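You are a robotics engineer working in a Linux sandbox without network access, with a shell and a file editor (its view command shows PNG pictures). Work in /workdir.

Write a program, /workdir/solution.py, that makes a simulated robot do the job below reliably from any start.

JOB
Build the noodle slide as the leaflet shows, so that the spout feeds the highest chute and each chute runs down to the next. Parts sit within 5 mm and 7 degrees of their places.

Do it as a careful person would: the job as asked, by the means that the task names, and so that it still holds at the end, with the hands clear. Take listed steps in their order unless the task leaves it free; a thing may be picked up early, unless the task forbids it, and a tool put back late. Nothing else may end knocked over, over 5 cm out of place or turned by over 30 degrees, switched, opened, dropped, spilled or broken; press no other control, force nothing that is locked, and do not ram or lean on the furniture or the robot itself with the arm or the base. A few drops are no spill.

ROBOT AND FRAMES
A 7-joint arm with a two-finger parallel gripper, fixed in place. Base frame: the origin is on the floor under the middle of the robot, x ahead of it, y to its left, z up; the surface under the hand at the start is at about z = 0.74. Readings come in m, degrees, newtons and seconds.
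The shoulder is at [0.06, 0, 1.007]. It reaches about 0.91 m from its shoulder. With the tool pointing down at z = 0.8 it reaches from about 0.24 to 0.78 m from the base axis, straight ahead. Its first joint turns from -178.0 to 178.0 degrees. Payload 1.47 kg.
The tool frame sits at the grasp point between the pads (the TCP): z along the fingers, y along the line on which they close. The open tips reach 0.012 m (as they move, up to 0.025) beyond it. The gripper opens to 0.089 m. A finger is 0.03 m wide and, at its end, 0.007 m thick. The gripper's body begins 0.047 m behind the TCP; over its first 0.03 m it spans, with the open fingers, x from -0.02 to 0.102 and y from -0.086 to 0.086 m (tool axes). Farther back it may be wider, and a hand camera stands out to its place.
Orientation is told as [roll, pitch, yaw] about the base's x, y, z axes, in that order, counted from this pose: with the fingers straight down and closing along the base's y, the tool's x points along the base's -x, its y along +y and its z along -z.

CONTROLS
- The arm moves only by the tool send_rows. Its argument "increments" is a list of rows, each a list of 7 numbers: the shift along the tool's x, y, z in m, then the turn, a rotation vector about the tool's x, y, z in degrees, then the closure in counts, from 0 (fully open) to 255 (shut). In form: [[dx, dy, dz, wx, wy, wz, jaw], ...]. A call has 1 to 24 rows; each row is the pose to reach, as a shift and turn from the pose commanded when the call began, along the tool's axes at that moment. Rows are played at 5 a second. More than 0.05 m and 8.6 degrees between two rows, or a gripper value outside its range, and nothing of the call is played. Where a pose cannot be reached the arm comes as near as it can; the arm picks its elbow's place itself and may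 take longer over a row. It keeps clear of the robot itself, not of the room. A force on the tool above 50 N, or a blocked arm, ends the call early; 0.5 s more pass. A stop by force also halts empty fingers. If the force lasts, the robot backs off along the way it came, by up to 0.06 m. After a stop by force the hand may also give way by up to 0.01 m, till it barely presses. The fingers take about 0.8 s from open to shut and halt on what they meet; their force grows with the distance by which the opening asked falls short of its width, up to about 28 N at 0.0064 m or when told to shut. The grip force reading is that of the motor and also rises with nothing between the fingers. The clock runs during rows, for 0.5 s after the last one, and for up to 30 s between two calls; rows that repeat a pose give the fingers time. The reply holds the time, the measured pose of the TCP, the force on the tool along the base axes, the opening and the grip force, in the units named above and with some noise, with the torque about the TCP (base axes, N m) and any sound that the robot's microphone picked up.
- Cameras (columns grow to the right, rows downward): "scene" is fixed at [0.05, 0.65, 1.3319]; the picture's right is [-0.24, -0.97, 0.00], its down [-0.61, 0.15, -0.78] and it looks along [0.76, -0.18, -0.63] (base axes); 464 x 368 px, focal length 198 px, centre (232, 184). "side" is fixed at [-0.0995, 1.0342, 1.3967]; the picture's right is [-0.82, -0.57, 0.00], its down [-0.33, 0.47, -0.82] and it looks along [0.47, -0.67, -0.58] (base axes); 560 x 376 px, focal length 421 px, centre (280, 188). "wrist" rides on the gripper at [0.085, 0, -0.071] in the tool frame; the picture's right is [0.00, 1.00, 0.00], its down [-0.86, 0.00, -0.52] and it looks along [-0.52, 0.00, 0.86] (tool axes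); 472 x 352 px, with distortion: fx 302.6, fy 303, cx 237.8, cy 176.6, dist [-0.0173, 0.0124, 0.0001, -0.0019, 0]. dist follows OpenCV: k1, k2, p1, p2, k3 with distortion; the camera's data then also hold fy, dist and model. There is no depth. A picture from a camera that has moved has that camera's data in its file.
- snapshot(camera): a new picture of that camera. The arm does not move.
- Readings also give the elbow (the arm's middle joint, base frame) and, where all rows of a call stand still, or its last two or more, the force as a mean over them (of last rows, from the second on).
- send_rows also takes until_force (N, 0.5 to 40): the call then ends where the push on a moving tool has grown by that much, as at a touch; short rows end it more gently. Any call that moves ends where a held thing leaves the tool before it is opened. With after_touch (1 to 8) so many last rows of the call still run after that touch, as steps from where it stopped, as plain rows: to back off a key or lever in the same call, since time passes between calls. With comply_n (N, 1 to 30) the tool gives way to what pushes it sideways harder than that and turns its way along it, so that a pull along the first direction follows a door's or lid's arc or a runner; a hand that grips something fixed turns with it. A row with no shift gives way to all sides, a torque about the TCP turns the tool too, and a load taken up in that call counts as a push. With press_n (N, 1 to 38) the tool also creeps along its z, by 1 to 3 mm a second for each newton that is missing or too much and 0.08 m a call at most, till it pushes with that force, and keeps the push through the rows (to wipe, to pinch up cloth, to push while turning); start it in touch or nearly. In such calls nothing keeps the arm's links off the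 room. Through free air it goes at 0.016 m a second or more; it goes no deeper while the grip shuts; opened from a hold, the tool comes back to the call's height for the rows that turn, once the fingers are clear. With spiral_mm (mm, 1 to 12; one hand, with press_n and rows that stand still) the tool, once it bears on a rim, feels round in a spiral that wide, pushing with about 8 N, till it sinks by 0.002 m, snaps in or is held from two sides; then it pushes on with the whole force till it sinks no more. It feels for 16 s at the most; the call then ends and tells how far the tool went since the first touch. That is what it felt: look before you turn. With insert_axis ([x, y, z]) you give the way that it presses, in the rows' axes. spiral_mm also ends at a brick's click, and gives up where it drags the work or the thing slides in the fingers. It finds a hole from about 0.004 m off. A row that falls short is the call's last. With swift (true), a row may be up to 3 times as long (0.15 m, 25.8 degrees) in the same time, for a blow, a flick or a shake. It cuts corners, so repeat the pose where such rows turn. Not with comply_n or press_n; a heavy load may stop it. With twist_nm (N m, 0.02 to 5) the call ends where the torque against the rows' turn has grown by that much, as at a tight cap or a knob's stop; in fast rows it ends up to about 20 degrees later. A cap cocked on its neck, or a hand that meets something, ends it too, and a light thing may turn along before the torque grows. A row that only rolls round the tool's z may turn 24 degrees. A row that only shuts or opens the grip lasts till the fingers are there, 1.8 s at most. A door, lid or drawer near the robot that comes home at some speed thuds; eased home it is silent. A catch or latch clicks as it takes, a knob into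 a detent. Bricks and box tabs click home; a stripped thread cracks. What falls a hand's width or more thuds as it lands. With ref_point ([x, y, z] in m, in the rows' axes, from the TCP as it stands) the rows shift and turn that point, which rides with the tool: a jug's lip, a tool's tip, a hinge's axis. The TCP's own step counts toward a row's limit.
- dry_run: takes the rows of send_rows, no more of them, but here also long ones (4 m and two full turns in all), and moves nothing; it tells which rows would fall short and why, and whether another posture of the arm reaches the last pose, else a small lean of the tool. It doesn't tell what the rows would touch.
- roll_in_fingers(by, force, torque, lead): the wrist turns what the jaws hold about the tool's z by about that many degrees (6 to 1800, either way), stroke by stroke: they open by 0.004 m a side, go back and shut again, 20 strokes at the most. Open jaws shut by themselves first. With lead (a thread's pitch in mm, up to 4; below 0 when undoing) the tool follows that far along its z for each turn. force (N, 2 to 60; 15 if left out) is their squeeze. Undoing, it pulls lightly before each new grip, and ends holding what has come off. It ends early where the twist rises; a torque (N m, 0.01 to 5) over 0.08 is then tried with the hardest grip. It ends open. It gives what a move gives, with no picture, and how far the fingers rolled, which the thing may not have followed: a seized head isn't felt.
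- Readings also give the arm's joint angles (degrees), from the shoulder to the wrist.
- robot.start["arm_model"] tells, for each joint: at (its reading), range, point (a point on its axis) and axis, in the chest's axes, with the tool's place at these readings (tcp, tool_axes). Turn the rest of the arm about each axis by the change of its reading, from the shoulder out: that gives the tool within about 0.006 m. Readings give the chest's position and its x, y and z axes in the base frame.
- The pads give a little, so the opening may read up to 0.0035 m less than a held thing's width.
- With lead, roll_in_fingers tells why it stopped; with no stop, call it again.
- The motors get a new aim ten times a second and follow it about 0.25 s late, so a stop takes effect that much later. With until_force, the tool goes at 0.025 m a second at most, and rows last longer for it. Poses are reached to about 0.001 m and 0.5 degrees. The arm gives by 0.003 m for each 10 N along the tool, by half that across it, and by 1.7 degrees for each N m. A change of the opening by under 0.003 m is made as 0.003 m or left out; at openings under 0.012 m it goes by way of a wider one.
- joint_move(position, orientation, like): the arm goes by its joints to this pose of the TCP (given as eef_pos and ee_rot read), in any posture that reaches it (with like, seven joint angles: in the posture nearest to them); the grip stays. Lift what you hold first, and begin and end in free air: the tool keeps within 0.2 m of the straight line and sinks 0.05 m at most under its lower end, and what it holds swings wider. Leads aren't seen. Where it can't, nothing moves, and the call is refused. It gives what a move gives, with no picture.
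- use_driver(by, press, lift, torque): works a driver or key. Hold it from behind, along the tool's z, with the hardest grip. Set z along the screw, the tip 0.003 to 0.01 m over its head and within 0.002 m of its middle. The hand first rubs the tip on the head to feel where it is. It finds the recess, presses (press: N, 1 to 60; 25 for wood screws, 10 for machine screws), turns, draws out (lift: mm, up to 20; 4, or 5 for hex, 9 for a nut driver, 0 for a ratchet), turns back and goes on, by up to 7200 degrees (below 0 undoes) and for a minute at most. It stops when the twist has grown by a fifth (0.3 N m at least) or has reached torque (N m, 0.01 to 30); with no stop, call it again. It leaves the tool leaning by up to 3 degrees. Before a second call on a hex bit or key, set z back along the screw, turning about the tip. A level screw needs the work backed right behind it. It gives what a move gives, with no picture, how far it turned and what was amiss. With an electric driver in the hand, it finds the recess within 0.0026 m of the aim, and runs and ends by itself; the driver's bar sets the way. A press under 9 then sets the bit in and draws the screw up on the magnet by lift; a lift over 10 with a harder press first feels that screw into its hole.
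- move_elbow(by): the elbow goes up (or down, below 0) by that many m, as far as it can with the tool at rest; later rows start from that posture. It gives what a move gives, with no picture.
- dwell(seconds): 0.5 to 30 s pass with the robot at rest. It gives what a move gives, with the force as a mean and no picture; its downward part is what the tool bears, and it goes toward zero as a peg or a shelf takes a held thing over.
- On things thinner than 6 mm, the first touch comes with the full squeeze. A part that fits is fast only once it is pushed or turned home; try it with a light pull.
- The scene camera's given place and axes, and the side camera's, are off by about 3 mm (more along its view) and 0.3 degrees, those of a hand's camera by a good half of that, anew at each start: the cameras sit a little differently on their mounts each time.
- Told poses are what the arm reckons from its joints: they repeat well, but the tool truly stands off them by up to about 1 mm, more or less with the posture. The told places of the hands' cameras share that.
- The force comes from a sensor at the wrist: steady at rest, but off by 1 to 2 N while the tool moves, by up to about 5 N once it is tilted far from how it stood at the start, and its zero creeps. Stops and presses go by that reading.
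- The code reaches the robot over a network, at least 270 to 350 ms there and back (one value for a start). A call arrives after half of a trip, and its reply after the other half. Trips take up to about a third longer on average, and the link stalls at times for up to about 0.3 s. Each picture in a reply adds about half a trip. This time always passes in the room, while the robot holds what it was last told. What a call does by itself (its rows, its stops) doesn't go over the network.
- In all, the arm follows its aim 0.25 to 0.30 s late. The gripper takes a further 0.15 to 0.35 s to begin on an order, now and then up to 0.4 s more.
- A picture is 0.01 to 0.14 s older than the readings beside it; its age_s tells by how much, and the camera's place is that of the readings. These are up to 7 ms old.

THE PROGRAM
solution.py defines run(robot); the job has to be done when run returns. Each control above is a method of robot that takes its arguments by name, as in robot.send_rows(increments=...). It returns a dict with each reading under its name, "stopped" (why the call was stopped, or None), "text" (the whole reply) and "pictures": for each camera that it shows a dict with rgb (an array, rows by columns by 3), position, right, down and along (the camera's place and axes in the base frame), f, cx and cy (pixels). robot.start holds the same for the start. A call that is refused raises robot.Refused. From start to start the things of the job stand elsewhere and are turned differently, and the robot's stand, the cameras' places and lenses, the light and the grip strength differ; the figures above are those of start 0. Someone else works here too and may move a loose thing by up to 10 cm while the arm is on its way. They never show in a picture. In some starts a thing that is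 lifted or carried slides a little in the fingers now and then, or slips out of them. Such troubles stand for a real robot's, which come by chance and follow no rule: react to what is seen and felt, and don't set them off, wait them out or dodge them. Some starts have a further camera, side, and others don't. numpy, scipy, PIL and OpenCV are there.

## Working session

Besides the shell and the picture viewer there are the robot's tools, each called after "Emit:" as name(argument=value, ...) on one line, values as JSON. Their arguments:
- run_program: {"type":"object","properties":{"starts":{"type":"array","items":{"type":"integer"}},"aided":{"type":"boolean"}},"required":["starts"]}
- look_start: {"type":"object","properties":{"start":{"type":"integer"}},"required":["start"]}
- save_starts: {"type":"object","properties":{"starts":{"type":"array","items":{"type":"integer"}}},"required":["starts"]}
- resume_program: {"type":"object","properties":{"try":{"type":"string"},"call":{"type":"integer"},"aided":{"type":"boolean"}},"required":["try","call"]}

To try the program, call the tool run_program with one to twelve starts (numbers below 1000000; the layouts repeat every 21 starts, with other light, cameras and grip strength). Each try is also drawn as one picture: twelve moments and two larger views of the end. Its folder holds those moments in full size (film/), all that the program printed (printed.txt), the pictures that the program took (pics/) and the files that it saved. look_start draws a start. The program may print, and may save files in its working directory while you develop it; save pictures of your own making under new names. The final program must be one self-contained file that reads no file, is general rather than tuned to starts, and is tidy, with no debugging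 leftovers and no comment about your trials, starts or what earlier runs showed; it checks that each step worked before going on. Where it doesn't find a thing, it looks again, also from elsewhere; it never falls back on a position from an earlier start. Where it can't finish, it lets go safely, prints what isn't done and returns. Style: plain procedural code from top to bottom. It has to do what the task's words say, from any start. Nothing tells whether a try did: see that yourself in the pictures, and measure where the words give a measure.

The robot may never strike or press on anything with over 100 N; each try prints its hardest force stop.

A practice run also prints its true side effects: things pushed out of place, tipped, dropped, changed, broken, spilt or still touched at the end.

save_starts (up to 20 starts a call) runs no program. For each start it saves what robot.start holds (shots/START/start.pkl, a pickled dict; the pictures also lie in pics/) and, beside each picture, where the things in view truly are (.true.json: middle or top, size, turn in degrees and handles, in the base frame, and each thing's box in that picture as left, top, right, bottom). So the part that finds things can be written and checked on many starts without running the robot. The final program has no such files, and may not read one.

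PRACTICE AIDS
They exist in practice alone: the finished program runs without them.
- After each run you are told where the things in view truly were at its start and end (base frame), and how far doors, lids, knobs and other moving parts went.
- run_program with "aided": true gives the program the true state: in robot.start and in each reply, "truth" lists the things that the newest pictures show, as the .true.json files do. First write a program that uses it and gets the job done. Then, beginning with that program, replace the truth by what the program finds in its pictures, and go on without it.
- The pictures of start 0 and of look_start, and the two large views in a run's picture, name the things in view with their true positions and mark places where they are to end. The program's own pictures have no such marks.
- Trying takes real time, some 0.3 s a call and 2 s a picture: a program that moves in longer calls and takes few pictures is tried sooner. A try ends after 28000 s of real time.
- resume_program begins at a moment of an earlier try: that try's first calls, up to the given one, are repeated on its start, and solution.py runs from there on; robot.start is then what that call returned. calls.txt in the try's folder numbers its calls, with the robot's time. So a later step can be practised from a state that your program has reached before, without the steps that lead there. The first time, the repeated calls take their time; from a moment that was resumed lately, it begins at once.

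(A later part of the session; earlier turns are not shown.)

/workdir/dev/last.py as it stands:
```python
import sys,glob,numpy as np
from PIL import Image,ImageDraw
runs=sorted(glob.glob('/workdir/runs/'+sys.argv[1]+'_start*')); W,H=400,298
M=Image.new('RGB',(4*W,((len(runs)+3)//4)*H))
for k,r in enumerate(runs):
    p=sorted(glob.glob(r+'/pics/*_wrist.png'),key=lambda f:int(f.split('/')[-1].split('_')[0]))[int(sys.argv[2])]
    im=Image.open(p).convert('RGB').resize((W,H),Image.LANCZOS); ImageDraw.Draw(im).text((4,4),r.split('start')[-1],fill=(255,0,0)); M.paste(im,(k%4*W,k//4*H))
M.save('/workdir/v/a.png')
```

View /workdir/v/a.png

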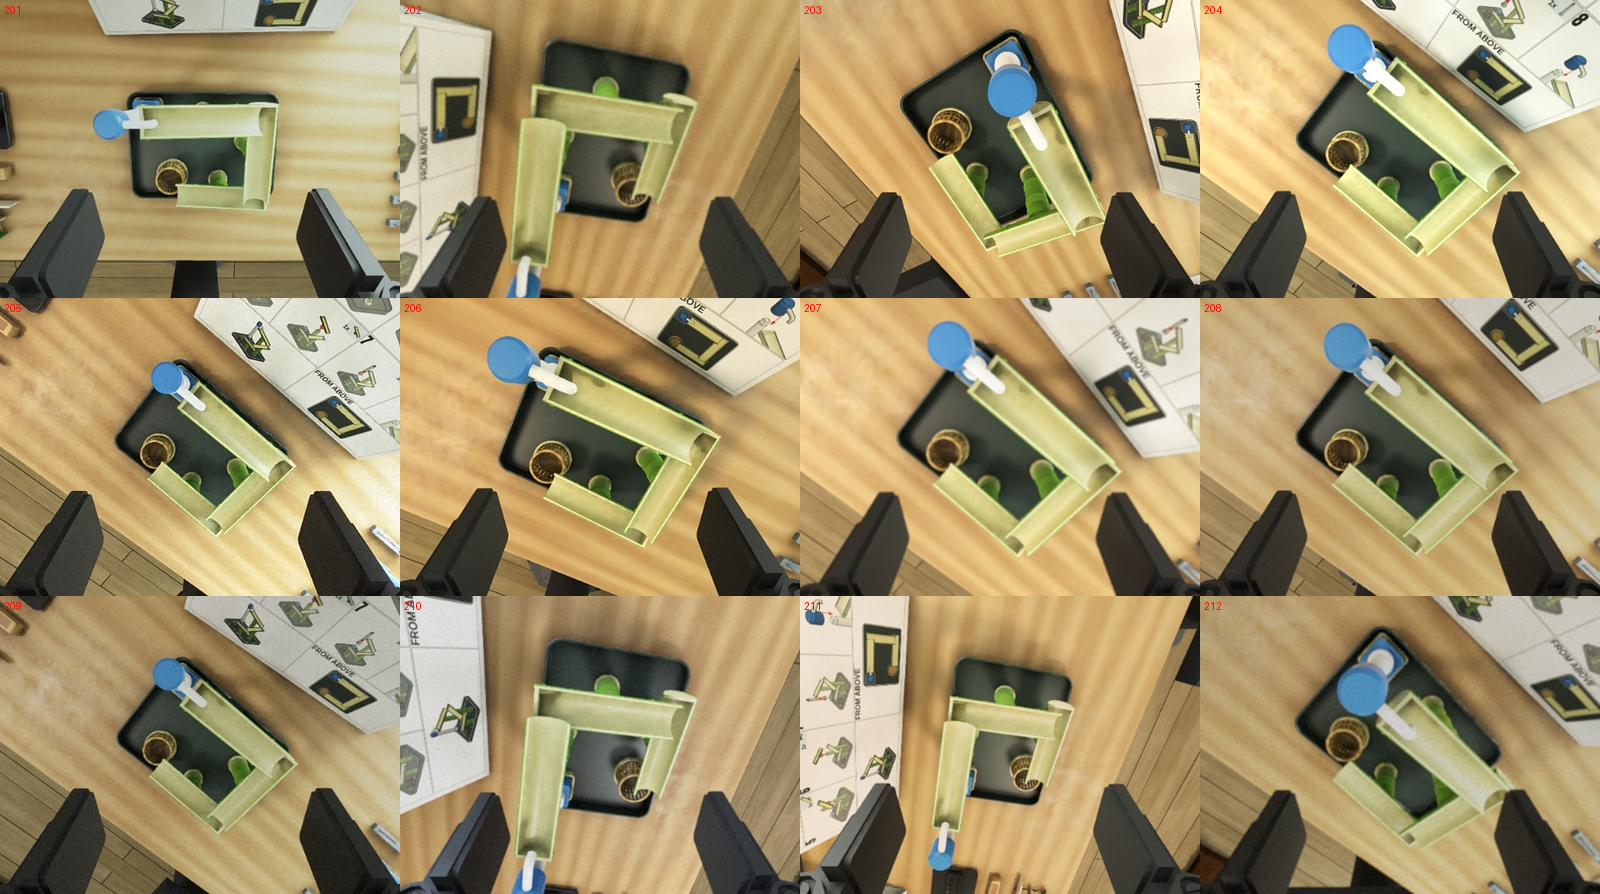

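Emit:
run_program(starts=[213,214,215,216,217,218,219,220,221,313,332,401], aided=false)

```text
start 213: the program ran to its end; ended at 985 s after 522 calls; force stops 0; side effects: none; picture: runs/033_start213/film.png
truly, at the start (base frame, m): short post middle [0.412, 0.152, 0.772], turned -108.0 degrees; bamboo chute middle [0.348, 0.66, 0.766], turned -101.0 degrees; medium post middle [0.333, 0.243, 0.794], turned -138.0 degrees; bamboo chute middle [0.425, 0.671, 0.766], turned -90.0 degrees; tall post middle [0.49, 0.145, 0.815], turned 3.0 degrees; bamboo chute middle [0.583, 0.676, 0.766], turned 16.0 degrees; noodle strainer middle [0.252, 0.632, 0.764], turned -113.0 degrees; water pump middle [0.244, 0.158, 0.767], turned 152.0 degrees; riser pipe middle [0.252, 0.225, 0.823], turned -127.0 degrees; spout head middle [0.251, 0.438, 0.756], turned -57.0 degrees
truly, at the end (base frame, m): short post middle [0.377, 0.395, 0.785], turned 0.0 degrees; bamboo chute middle [0.456, 0.345, 0.872], turned -180.0 degrees; medium post middle [0.455, 0.345, 0.806], turned -179.0 degrees; bamboo chute middle [0.377, 0.394, 0.829], turned 90.0 degrees; tall post middle [0.51, 0.425, 0.828], turned 0.0 degrees; bamboo chute middle [0.51, 0.426, 0.915], turned -90.0 degrees; noodle strainer middle [0.388, 0.486, 0.771], turned 154.0 degrees; water pump middle [0.51, 0.527, 0.774], turned 90.0 degrees; riser pipe middle [0.51, 0.527, 0.87], turned 90.0 degrees; spout head middle [0.51, 0.509, 0.955], turned -90.0 degrees; slide basin middle [0.445, 0.425, 0.755], turned -90.0 degrees; leaflet middle [0.719, 0.359, 0.873], turned -96.0 degrees
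the part slipped out of the fingers
the chute is not where it was
the noodle slide is built

start 214: the program ran to its end; ended at 813 s after 453 calls; force stops 0; side effects: none; picture: runs/033_start214/film.png
truly, at the start (base frame, m): short post middle [0.692, 0.202, 0.772], turned -28.0 degrees; bamboo chute middle [0.315, 0.699, 0.766], turned -116.0 degrees; medium post middle [0.648, 0.134, 0.794], turned -153.0 degrees; bamboo chute middle [0.446, 0.692, 0.766], turned -84.0 degrees; tall post middle [0.416, 0.22, 0.815], turned -40.0 degrees; bamboo chute middle [0.555, 0.669, 0.766], turned 56.0 degrees; noodle strainer middle [0.302, 0.393, 0.764], turned 8.0 degrees; water pump middle [0.344, 0.171, 0.767], turned 174.0 degrees; riser pipe middle [0.569, 0.1, 0.823], turned 100.0 degrees; spout head middle [0.299, 0.274, 0.756], turned 11.0 degrees; slide basin middle [0.495, 0.425, 0.755], turned -90.0 degrees
truly, at the end (base frame, m): short post middle [0.427, 0.395, 0.785], turned -1.0 degrees; bamboo chute middle [0.427, 0.394, 0.829], turned 90.0 degrees; medium post middle [0.505, 0.345, 0.806], turned -90.0 degrees; bamboo chute middle [0.506, 0.345, 0.872], turned 180.0 degrees; tall post middle [0.56, 0.425, 0.828], turned 1.0 degrees; bamboo chute middle [0.56, 0.426, 0.915], turned -91.0 degrees; noodle strainer middle [0.436, 0.485, 0.771], turned 12.0 degrees; water pump middle [0.56, 0.527, 0.774], turned -180.0 degrees; riser pipe middle [0.559, 0.526, 0.87], turned -179.0 degrees; spout head middle [0.56, 0.509, 0.955], turned -90.0 degrees; slide basin middle [0.495, 0.425, 0.755], turned -90.0 degrees; leaflet middle [0.782, 0.524, 0.873], turned -91.0 degrees; plate hoop middle [0.59, -0.015, 0.776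], turned -180.0 degrees; plate hoop middle [0.538, -0.015, 0.776], turned -180.0 degrees
the part slipped out of the fingers
the noodle slide is built

start 215: the program ran to its end; ended at 681 s after 371 calls; force stops 0; side effects: none; picture: runs/033_start215/film.png
truly, at the start (base frame, m): short post middle [0.643, 0.02, 0.772], turned -109.0 degrees; bamboo chute middle [0.291, 0.388, 0.766], turned -64.0 degrees; medium post middle [0.457, 0.05, 0.794], turned -83.0 degrees; bamboo chute middle [0.468, 0.588, 0.766], turned -89.0 degrees; tall post middle [0.523, 0.092, 0.815], turned 153.0 degrees; bamboo chute middle [0.686, 0.552, 0.766], turned 178.0 degrees; noodle strainer middle [0.341, 0.124, 0.764], turned 47.0 degrees; water pump middle [0.335, 0.046, 0.767], turned -173.0 degrees; riser pipe middle [0.283, 0.264, 0.823], turned -80.0 degrees; spout head middle [0.333, 0.528, 0.756], turned -39.0 degrees; plate hoop middle [0.434, -0.115, 0.776], turned -180.0 degrees; plate hoop middle [0.486, -0.115, 0.776], turned -180.0 degrees; plate hoop middle [0.382, -0.115, 0.776], turned -180.0 degrees; plate hoop middle [0.538, -0.115, 0.776], turned -180.0 degrees; plate hoop middle [0.33, -0.115, 0.776], turned -180.0 degrees; peg tip middle [0.325, -0.24, 0.751], turned 90.0 degrees
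truly, at the end (base frame, m): short post middle [0.427, 0.295, 0.785], turned 2.0 degrees; bamboo chute middle [0.427, 0.294, 0.829], turned 93.0 degrees; medium post middle [0.505, 0.245, 0.806], turned -90.0 degrees; bamboo chute middle [0.506, 0.245, 0.872], turned 180.0 degrees; tall post middle [0.56, 0.325, 0.828], turned -179.0 degrees; bamboo chute middle [0.56, 0.326, 0.915], turned -90.0 degrees; noodle strainer middle [0.436, 0.384, 0.771], turned 143.0 degrees; water pump middle [0.56, 0.426, 0.774], turned -180.0 degrees; riser pipe middle [0.56, 0.427, 0.87], turned 0.0 degrees; spout head middle [0.56, 0.409, 0.955], turned -90.0 degrees; leaflet middle [0.734, 0.279, 0.873], turned -88.0 degrees; slide basin middle [0.495, 0.325, 0.755], turned -90.0 degrees
the noodle slide is built

start 216: the program ran to its end; ended at 699 s after 380 calls; force stops 0; side effects: none; picture: runs/033_start216/film.png
truly, at the start (base frame, m): short post middle [0.64, 0.05, 0.772], turned -168.0 degrees; bamboo chute middle [0.525, 0.641, 0.766], turned 110.0 degrees; medium post middle [0.655, 0.159, 0.794], turned -91.0 degrees; bamboo chute middle [0.416, 0.591, 0.766], turned 93.0 degrees; tall post middle [0.485, 0.193, 0.815], turned -33.0 degrees; bamboo chute middle [0.649, 0.628, 0.766], turned -84.0 degrees; noodle strainer middle [0.449, 0.119, 0.764], turned 27.0 degrees; water pump middle [0.438, 0.418, 0.767], turned -31.0 degrees; riser pipe middle [0.713, 0.077, 0.823], turned -94.0 degrees; spout head middle [0.45, 0.042, 0.756], turned -168.0 degrees; slide basin middle [0.595, 0.375, 0.755], turned -90.0 degrees
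truly, at the end (base frame, m): short post middle [0.527, 0.345, 0.785], turned 1.0 degrees; bamboo chute middle [0.606, 0.295, 0.872], turned 180.0 degrees; medium post middle [0.605, 0.295, 0.806], turned -91.0 degrees; bamboo chute middle [0.527, 0.344, 0.829], turned 90.0 degrees; tall post middle [0.66, 0.375, 0.828], turned -179.0 degrees; bamboo chute middle [0.66, 0.376, 0.915], turned -90.0 degrees; noodle strainer middle [0.536, 0.435, 0.771], turned 114.0 degrees; water pump middle [0.66, 0.476, 0.774], turned 91.0 degrees; riser pipe middle [0.66, 0.476, 0.87], turned -89.0 degrees; spout head middle [0.66, 0.458, 0.955], turned -90.0 degrees; slide basin middle [0.595, 0.375, 0.755], turned -90.0 degrees; plate hoop middle [0.482, -0.065, 0.776], turned 180.0 degrees; plate hoop middle [0.534, -0.065, 0.776], turned 180.0 degrees; plate hoop middle [0.43, -0.065, 0.776], turned 180.0 degrees; plate hoop middle [0.586, -0.065, 0.776], turned 180.0 degrees
the noodle slide is built

start 217: the program ran to its end; ended at 683 s after 379 calls; force stops 0; side effects: none; picture: runs/033_start217/film.png
truly, at the start (base frame, m): short post middle [0.74, 0.076, 0.772], turned 57.0 degrees; bamboo chute middle [0.362, 0.619, 0.766], turned 107.0 degrees; medium post middle [0.628, 0.052, 0.794], turned -167.0 degrees; bamboo chute middle [0.525, 0.571, 0.766], turned -96.0 degrees; tall post middle [0.696, 0.162, 0.815], turned -60.0 degrees; bamboo chute middle [0.676, 0.569, 0.766], turned 102.0 degrees; noodle strainer middle [0.363, 0.484, 0.764], turned -35.0 degrees; water pump middle [0.431, 0.059, 0.767], turned 31.0 degrees; riser pipe middle [0.34, 0.06, 0.823], turned 33.0 degrees; spout head middle [0.379, 0.385, 0.756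], turned 67.0 degrees; slide basin middle [0.545, 0.325, 0.755], turned -90.0 degrees
truly, at the end (base frame, m): short post middle [0.477, 0.295, 0.785], turned 90.0 degrees; bamboo chute middle [0.477, 0.294, 0.829], turned 90.0 degrees; medium post middle [0.555, 0.245, 0.806], turned 179.0 degrees; bamboo chute middle [0.556, 0.245, 0.872], turned -180.0 degrees; tall post middle [0.61, 0.325, 0.828], turned 1.0 degrees; bamboo chute middle [0.61, 0.326, 0.915], turned -90.0 degrees; noodle strainer middle [0.486, 0.385, 0.771], turned -125.0 degrees; water pump middle [0.609, 0.426, 0.774], turned 90.0 degrees; riser pipe middle [0.609, 0.426, 0.87], turned -91.0 degrees; spout head middle [0.609, 0.408, 0.955], turned -90.0 degrees; slide basin middle [0.545, 0.325, 0.755], turned -90.0 degrees; leaflet middle [0.847, 0.411, 0.873], turned -87.0 degrees; plate hoop middle [0.588, -0.115, 0.776], turned -180.0 degrees; plate hoop middle [0.64, -0.115, 0.776], turned -180.0 degrees; plate hoop middle [0.536, -0.115, 0.776], turned -180.0 degrees; plate hoop middle [0.484, -0.115, 0.776], turned -180.0 degrees
the noodle slide is built

start 218: the program ran to its end; ended at 679 s after 369 calls; force stops 0; side effects: none; picture: runs/033_start218/film.png
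truly, at the start (base frame, m): short post middle [0.27, 0.395, 0.772], turned 90.0 degrees; bamboo chute middle [0.414, 0.53, 0.766], turned 161.0 degrees; medium post middle [0.31, 0.078, 0.794], turned -179.0 degrees; bamboo chute middle [0.286, 0.532, 0.766], turned 86.0 degrees; tall post middle [0.49, 0.038, 0.815], turned -123.0 degrees; bamboo chute middle [0.41, 0.651, 0.766], turned 7.0 degrees; noodle strainer middle [0.29, 0.152, 0.764], turned 3.0 degrees; water pump middle [0.249, 0.277, 0.767], turned 7.0 degrees; riser pipe middle [0.431, 0.101, 0.823], turned -75.0 degrees; spout head middle [0.208, 0.11, 0.756], turned -97.0 degrees; plate hoop middle [0.488, -0.115, 0.776], turned -180.0 degrees; plate hoop middle [0.54, -0.115, 0.776], turned -180.0 degrees; plate hoop middle [0.436, -0.115, 0.776], turned -180.0 degrees; plate hoop middle [0.384, -0.115, 0.776], turned -180.0 degrees; plate hoop middle [0.332, -0.115, 0.776], turned -180.0 degrees; plate hoop middle [0.28, -0.115, 0.776], turned -180.0 degrees
truly, at the end (base frame, m): short post middle [0.377, 0.295, 0.785], turned 90.0 degrees; bamboo chute middle [0.456, 0.245, 0.872], turned 180.0 degrees; medium post middle [0.455, 0.245, 0.806], turned 178.0 degrees; bamboo chute middle [0.377, 0.294, 0.829], turned 90.0 degrees; tall post middle [0.51, 0.325, 0.828], turned -88.0 degrees; bamboo chute middle [0.51, 0.326, 0.915], turned -90.0 degrees; noodle strainer middle [0.386, 0.385, 0.771], turned -50.0 degrees; water pump middle [0.509, 0.426, 0.774], turned 0.0 degrees; riser pipe middle [0.51, 0.426, 0.87], turned -91.0 degrees; spout head middle [0.51, 0.408, 0.955], turned -90.0 degrees; leaflet middle [0.738, 0.37, 0.873], turned -81.0 degrees; slide basin middle [0.445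, 0.325, 0.755], turned -90.0 degrees
the strainer is not where it was
the noodle slide is built

start 219: the program ran to its end; ended at 684 s after 362 calls; force stops 0; side effects: none; picture: runs/033_start219/film.png
truly, at the start (base frame, m): short post middle [0.728, 0.201, 0.772], turned 162.0 degrees; bamboo chute middle [0.392, 0.684, 0.766], turned 121.0 degrees; medium post middle [0.427, 0.116, 0.794], turned 43.0 degrees; bamboo chute middle [0.593, 0.632, 0.766], turned -84.0 degrees; tall post middle [0.555, 0.098, 0.815], turned -160.0 degrees; bamboo chute middle [0.526, 0.662, 0.766], turned 92.0 degrees; noodle strainer middle [0.418, 0.411, 0.764], turned -72.0 degrees; water pump middle [0.744, 0.106, 0.767], turned -34.0 degrees; riser pipe middle [0.572, 0.167, 0.823], turned -135.0 degrees; spout head middle [0.466, 0.187, 0.756], turned -36.0 degrees; plate hoop middle [0.43, -0.065, 0.776], turned 180.0 degrees; plate hoop middle [0.482, -0.065, 0.776], turned 180.0 degrees; plate hoop middle [0.534, -0.065, 0.776], turned 180.0 degrees; plate hoop middle [0.586, -0.065, 0.776], turned 180.0 degrees; peg tip middle [0.425, -0.19, 0.751], turned 90.0 degrees; plate hoop middle [0.638, -0.065, 0.776], turned 180.0 degrees
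truly, at the end (base frame, m): short post middle [0.527, 0.345, 0.785], turned 90.0 degrees; bamboo chute middle [0.527, 0.344, 0.829], turned 90.0 degrees; medium post middle [0.605, 0.295, 0.806], turned 91.0 degrees; bamboo chute middle [0.66, 0.376, 0.915], turned -90.0 degrees; tall post middle [0.66, 0.375, 0.828], turned -179.0 degrees; bamboo chute middle [0.606, 0.295, 0.872], turned 180.0 degrees; noodle strainer middle [0.537, 0.435, 0.771], turned 17.0 degrees; water pump middle [0.66, 0.476, 0.774], turned 0.0 degrees; riser pipe middle [0.659, 0.475, 0.87], turned 179.0 degrees; spout head middle [0.66, 0.457, 0.955], turned -90.0 degrees; slide basin middle [0.595, 0.375, 0.755], turned -90.0 degrees; plate hoop middle [0.482, -0.065, 0.776], turned 180.0 degrees; plate hoop middle [0.534, -0.065, 0.776], turned 180.0 degrees; plate hoop middle [0.43, -0.065, 0.776], turned 180.0 degrees; plate hoop middle [0.586, -0.065, 0.776], turned 180.0 degrees
the noodle slide is built

start 220: the program ran to its end; ended at 636 s after 351 calls; force stops 0; side effects: none; picture: runs/033_start220/film.png
truly, at the start (base frame, m): short post middle [0.61, 0.084, 0.772], turned -93.0 degrees; bamboo chute middle [0.39, 0.447, 0.766], turned -91.0 degrees; medium post middle [0.388, 0.203, 0.794], turned 53.0 degrees; bamboo chute middle [0.469, 0.565, 0.766], turned -88.0 degrees; tall post middle [0.677, 0.154, 0.815], turned 90.0 degrees; bamboo chute middle [0.596, 0.562, 0.766], turned -117.0 degrees; noodle strainer middle [0.317, 0.549, 0.764], turned -15.0 degrees; water pump middle [0.35, 0.083, 0.767], turned 31.0 degrees; riser pipe middle [0.512, 0.078, 0.823], turned 100.0 degrees; spout head middle [0.4, 0.0, 0.756], turned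 -46.0 degrees; plate hoop middle [0.432, -0.115, 0.776], turned -180.0 degrees; plate hoop middle [0.484, -0.115, 0.776], turned -180.0 degrees; plate hoop middle [0.38, -0.115, 0.776], turned -180.0 degrees; plate hoop middle [0.536, -0.115, 0.776], turned -180.0 degrees; plate hoop middle [0.588, -0.115, 0.776], turned -180.0 degrees; slide basin middle [0.545, 0.325, 0.755], turned -90.0 degrees
truly, at the end (base frame, m): short post middle [0.477, 0.295, 0.785], turned 0.0 degrees; bamboo chute middle [0.477, 0.294, 0.829], turned 90.0 degrees; medium post middle [0.555, 0.245, 0.806], turned 90.0 degrees; bamboo chute middle [0.556, 0.245, 0.872], turned 180.0 degrees; tall post middle [0.61, 0.325, 0.828], turned 91.0 degrees; bamboo chute middle [0.61, 0.327, 0.915], turned -90.0 degrees; noodle strainer middle [0.487, 0.385, 0.771], turned 161.0 degrees; water pump middle [0.61, 0.427, 0.774], turned 90.0 degrees; riser pipe middle [0.61, 0.427, 0.87], turned 0.0 degrees; spout head middle [0.61, 0.409, 0.955], turned -90.0 degrees; slide basin middle [0.545, 0.325, 0.755], turned -90.0 degrees; leaflet middle [0.852, 0.341, 0.873], turned -90.0 degrees
the noodle slide is built

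start 221: the program ran to its end; ended at 610 s after 346 calls; force stops 0; side effects: none; picture: runs/033_start221/film.png
truly, at the start (base frame, m): short post middle [0.276, 0.154, 0.772], turned 81.0 degrees; bamboo chute middle [0.36, 0.665, 0.766], turned 145.0 degrees; medium post middle [0.541, 0.179, 0.794], turned -168.0 degrees; bamboo chute middle [0.49, 0.633, 0.766], turned -83.0 degrees; tall post middle [0.537, 0.091, 0.815], turned -68.0 degrees; bamboo chute middle [0.57, 0.612, 0.766], turned -97.0 degrees; noodle strainer middle [0.295, 0.531, 0.764], turned 75.0 degrees; water pump middle [0.377, 0.122, 0.767], turned -146.0 degrees; riser pipe middle [0.607, 0.165, 0.823], turned 10.0 degrees; spout head middle [0.302, 0.218, 0.756], turned -180.0 degrees; slide basin middle [0.495, 0.375, 0.755], turned -90.0 degrees; leaflet middle [0.775, 0.347, 0.873], turned -86.0 degrees; plate hoop middle [0.434, -0.065, 0.776], turned -180.0 degrees; plate hoop middle [0.486, -0.065, 0.776], turned -180.0 degrees; plate hoop middle [0.382, -0.065, 0.776], turned -180.0 degrees
truly, at the end (base frame, m): short post middle [0.427, 0.345, 0.785], turned 0.0 degrees; bamboo chute middle [0.427, 0.345, 0.829], turned 90.0 degrees; medium post middle [0.505, 0.295, 0.806], turned 90.0 degrees; bamboo chute middle [0.506, 0.295, 0.872], turned 180.0 degrees; tall post middle [0.56, 0.375, 0.828], turned 1.0 degrees; bamboo chute middle [0.56, 0.376, 0.915], turned -91.0 degrees; noodle strainer middle [0.437, 0.436, 0.771], turned 76.0 degrees; water pump middle [0.56, 0.477, 0.774], turned -90.0 degrees; riser pipe middle [0.56, 0.477, 0.87], turned -90.0 degrees; spout head middle [0.56, 0.459, 0.955], turned -90.0 degrees; slide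 basin middle [0.495, 0.375, 0.755], turned -90.0 degrees; leaflet middle [0.775, 0.347, 0.873], turned -86.0 degrees; long divider middle [0.376, 0.842, 0.759], turned -90.0 degrees
the noodle slide is built

start 313: the program ran to its end; ended at 747 s after 394 calls; force stops 0; side effects: none; picture: runs/033_start313/film.png
truly, at the start (base frame, m): short post middle [0.42, 0.071, 0.772], turned 133.0 degrees; bamboo chute middle [0.431, 0.601, 0.766], turned 77.0 degrees; medium post middle [0.548, 0.113, 0.794], turned 20.0 degrees; bamboo chute middle [0.568, 0.646, 0.766], turned 96.0 degrees; tall post middle [0.642, 0.173, 0.815], turned -160.0 degrees; bamboo chute middle [0.671, 0.619, 0.766], turned 121.0 degrees; noodle strainer middle [0.424, 0.37, 0.764], turned 177.0 degrees; water pump middle [0.405, 0.175, 0.767], turned -92.0 degrees; riser pipe middle [0.559, 0.199, 0.823], turned 98.0 degrees; spout head middle [0.418, 0.272, 0.756], turned 120.0 degrees; slide basin middle [0.595, 0.375, 0.755], turned -90.0 degrees; plate hoop middle [0.43, -0.065, 0.776], turned -180.0 degrees
truly, at the end (base frame, m): short post middle [0.527, 0.345, 0.785], turned -180.0 degrees; bamboo chute middle [0.527, 0.344, 0.829], turned 90.0 degrees; medium post middle [0.605, 0.295, 0.806], turned -1.0 degrees; bamboo chute middle [0.606, 0.295, 0.872], turned 180.0 degrees; tall post middle [0.66, 0.375, 0.828], turned 91.0 degrees; bamboo chute middle [0.66, 0.376, 0.915], turned -90.0 degrees; noodle strainer middle [0.537, 0.435, 0.771], turned -176.0 degrees; water pump middle [0.659, 0.476, 0.774], turned 0.0 degrees; riser pipe middle [0.659, 0.476, 0.87], turned 180.0 degrees; spout head middle [0.659, 0.458, 0.955], turned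 -90.0 degrees; slide basin middle [0.595, 0.375, 0.755], turned -90.0 degrees; plate hoop middle [0.482, -0.065, 0.776], turned -180.0 degrees; plate hoop middle [0.534, -0.065, 0.776], turned -180.0 degrees; plate hoop middle [0.43, -0.065, 0.776], turned -180.0 degrees; plate hoop middle [0.586, -0.065, 0.776], turned -180.0 degrees
the noodle slide is built

start 332: the program ran to its end; ended at 648 s after 361 calls; force stops 0; side effects: none; picture: runs/033_start332/film.png
truly, at the start (base frame, m): short post middle [0.253, -0.448, 0.772], turned -105.0 degrees; bamboo chute middle [0.572, -0.135, 0.766], turned -140.0 degrees; medium post middle [0.386, -0.47, 0.794], turned 171.0 degrees; bamboo chute middle [0.738, -0.152, 0.766], turned -49.0 degrees; tall post middle [0.475, -0.516, 0.815], turned -153.0 degrees; bamboo chute middle [0.861, -0.23, 0.766], turned -134.0 degrees; noodle strainer middle [0.691, -0.008, 0.764], turned -164.0 degrees; water pump middle [0.445, -0.264, 0.767], turned -65.0 degrees; riser pipe middle [0.383, -0.623, 0.823], turned 111.0 degrees; spout head middle [0.32, -0.392, 0.756], turned -175.0 degrees; slide basin middle [0.615, -0.368, 0.755], turned -135.0 degrees; plate hoop middle [0.187, -0.562, 0.776], turned 135.0 degrees; plate hoop middle [0.224, -0.599, 0.776], turned 135.0 degrees; plate hoop middle [0.261, -0.636, 0.776], turned 135.0 degrees; plate hoop middle [0.298, -0.672, 0.776], turned 135.0 degrees
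truly, at the end (base frame, m): short post middle [0.546, -0.341, 0.785], turned 45.0 degrees; bamboo chute middle [0.545, -0.342, 0.829], turned 45.0 degrees; medium post middle [0.565, -0.431, 0.806], turned -45.0 degrees; bamboo chute middle [0.566, -0.432, 0.872], turned 135.0 degrees; tall post middle [0.661, -0.413, 0.828], turned -136.0 degrees; bamboo chute middle [0.662, -0.412, 0.915], turned -135.0 degrees; noodle strainer middle [0.617, -0.283, 0.771], turned -162.0 degrees; water pump middle [0.732, -0.342, 0.774], turned -45.0 degrees; riser pipe middle [0.732, -0.341, 0.87], turned 135.0 degrees; spout head middle [0.719, -0.354, 0.955], turned -135.0 degrees; slide basin middle [0.615, -0.367, 0.755], turned -135.0 degrees; leaflet middle [0.834, -0.534, 0.873], turned -140.0 degrees
the noodle slide is built

start 401: the program ran to its end; ended at 589 s after 347 calls; force stops 0; side effects: none; picture: runs/033_start401/film.png
truly, at the start (base frame, m): short post middle [0.284, -0.098, 0.772], turned -41.0 degrees; bamboo chute middle [0.606, 0.172, 0.766], turned 13.0 degrees; medium post middle [0.486, -0.272, 0.794], turned 118.0 degrees; bamboo chute middle [0.764, 0.147, 0.766], turned -114.0 degrees; tall post middle [0.519, -0.377, 0.815], turned 94.0 degrees; bamboo chute middle [0.877, 0.053, 0.766], turned 154.0 degrees; noodle strainer middle [0.515, 0.086, 0.764], turned -160.0 degrees; water pump middle [0.357, -0.125, 0.767], turned -5.0 degrees; riser pipe middle [0.407, -0.327, 0.823], turned -177.0 degrees; spout head middle [0.444, 0.021, 0.756], turned -51.0 degrees; slide basin middle [0.615, -0.085, 0.755], turned -135.0 degrees; plate hoop middle [0.224, -0.316, 0.776], turned 135.0 degrees; plate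 hoop middle [0.187, -0.279, 0.776], turned 135.0 degrees; plate hoop middle [0.261, -0.353, 0.776], turned 135.0 degrees; plate hoop middle [0.298, -0.39, 0.776], turned 135.0 degrees; leaflet middle [0.802, -0.289, 0.873], turned -130.0 degrees
truly, at the end (base frame, m): short post middle [0.546, -0.058, 0.785], turned -45.0 degrees; bamboo chute middle [0.545, -0.059, 0.829], turned 45.0 degrees; medium post middle [0.566, -0.148, 0.806], turned 135.0 degrees; bamboo chute middle [0.566, -0.149, 0.872], turned 135.0 degrees; tall post middle [0.661, -0.131, 0.828], turned 136.0 degrees; bamboo chute middle [0.662, -0.13, 0.915], turned -136.0 degrees; noodle strainer middle [0.617, -0.001, 0.771], turned 114.0 degrees; water pump middle [0.733, -0.059, 0.774], turned 45.0 degrees; riser pipe middle [0.733, -0.059, 0.87], turned -45.0 degrees; spout head middle [0.72, -0.072, 0.955], turned -135.0 degrees; slide basin middle [0.615, -0.085, 0.755], turned -135.0 degrees; leaflet middle [0.802, -0.289, 0.873], turned -130.0 degrees; chopstick case middle [0.907, 0.284, 0.751], turned -135.0 degrees; long divider middle [0.861, 0.329, 0.759], turned -135.0 degrees
the noodle slide is built
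```

```bash
cd /workdir; python dev/last.py 033 -5; cmp solution.py runs/033_start401/solution.py && cmp solution.py runs/032_start201/solution.py && echo same; grep -n -i "open(\|pickle\|truth\|trial\|debug\|start [0-9]\|import " solution.py; cat runs/03[23]_start*/printed.txt | sort | uniq -c; sed -n 1,30p solution.py; tail -48 solution.py
```

```text
same
6:import heapq
7:from functools import cache
8:from itertools import islice
9:from types import SimpleNamespace
11:import cv2
12:import numpy as np
13:from scipy import ndimage
14:from scipy.spatial import cKDTree
15:from scipy.spatial.transform import Rotation
      1 no way to put down the chute
      2 the chute is not where it was
     24 the noodle slide is built
      6 the part slipped out of the fingers
      1 the strainer is not where it was
"""Builds the noodle slide: finds the parts with the hand camera, then seats them in the leaflet's order.

Frames are 4 x 4 matrices in the robot's base frame, in m and degrees. S holds what is known so far: the newest reading,
the basin's frame and, for each part, its frame T (None while unknown) and its place in the basin (None while loose).
"""
import heapq
from functools import cache
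from itertools import islice
from types import SimpleNamespace

import cv2
import numpy as np
from scipy import ndimage
from scipy.spatial import cKDTree
from scipy.spatial.transform import Rotation

TABLE = 0.74
FULL_OPEN = 0.0887
DOWN = np.diag([-1.0, 1.0, -1.0, 1.0])
S = SimpleNamespace()


class Trouble(Exception):
    """Something did not go as planned; the robot takes stock before it goes on."""


class Hemmed(Trouble):
    """The hand has no room to take a part."""


        S.hemmed = part


def start_up(robot):
    """Reads the arm's model and the hand camera's place, and makes the shapes of the kit."""
    S.robot, S.reading, S.jaw, S.held, S.focus, S.hemmed = robot, robot.start, 0, None, None, None
    S.arm = {key: np.array(value, float) for key, value in robot.start['arm_model'].items()}
    S.chest = np.array(robot.start['chest position'])
    S.shoulder = S.chest + S.arm['point'][1]
    S.mount, S.trim = inverse(tool()) @ camera_frame(robot.start['pictures']['wrist']), np.eye(4)
    S.aim, S.shapes, S.steps = tool(), kit_shapes(), steps()
    S.sights = {kind: sight_table(kind) for kind in RESTS}
    S.basin, S.clutter, S.floor, S.surveyed = None, np.zeros((1, 3)), TABLE, False
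    S.parts, S.mirages, S.tried = [], [], []


def run(robot):
    """Does the leaflet's steps in order, looks round again after any trouble, and checks the whole at the end."""
    start_up(robot)
    troubles, unsure, checked = 0, False, False
    for _ in range(70):
        try:
            free_hand()
            if not S.surveyed:
                first_look()
            elif unsure:
                take_stock(tool()[:3, 3] if S.focus is None else S.focus)
            step, unsure = next((step for step in S.steps if not seated(step)), None), False
            if step:
                checked = False
                do_step(step)
            elif checked:
                break
            else:
                take_stock(S.basin[:3, 3])
                checked = True
        except (Trouble, robot.Refused, ValueError) as trouble:
            print(trouble)
            troubles, unsure = troubles + 1, True
            if troubles > 14:
                break
    try:
        free_hand()
        rise()
    except (Trouble, robot.Refused) as trouble:
        print(trouble)
    missing = [step.name for step in S.steps if not seated(step)]
    print('not done: ' + ', '.join(missing) if missing else 'the noodle slide is built')
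```

View /workdir/v/a.png

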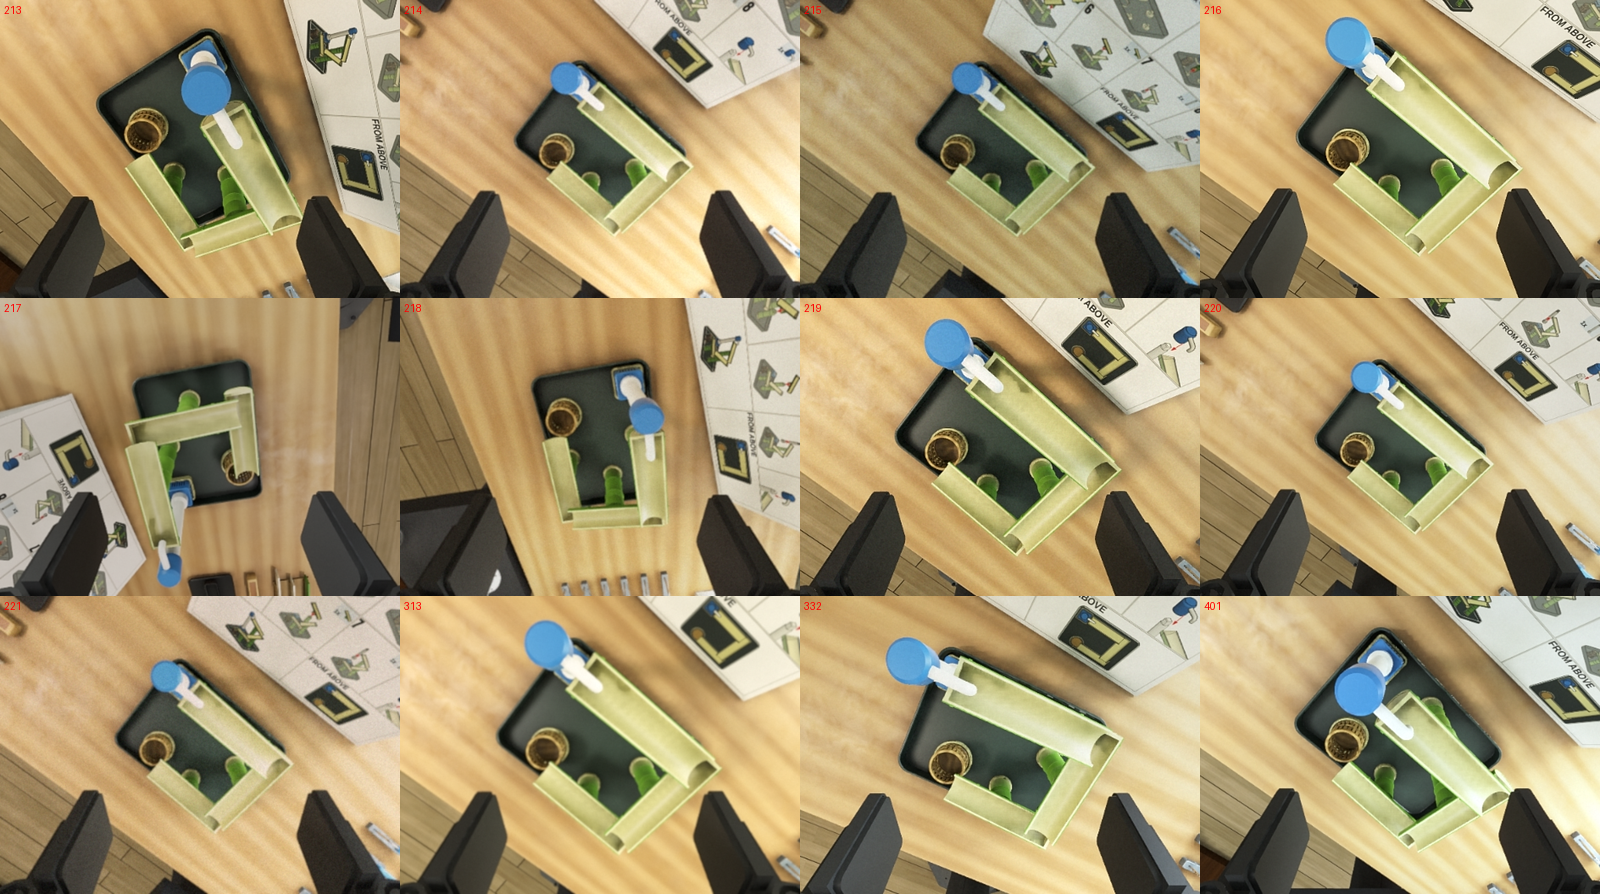

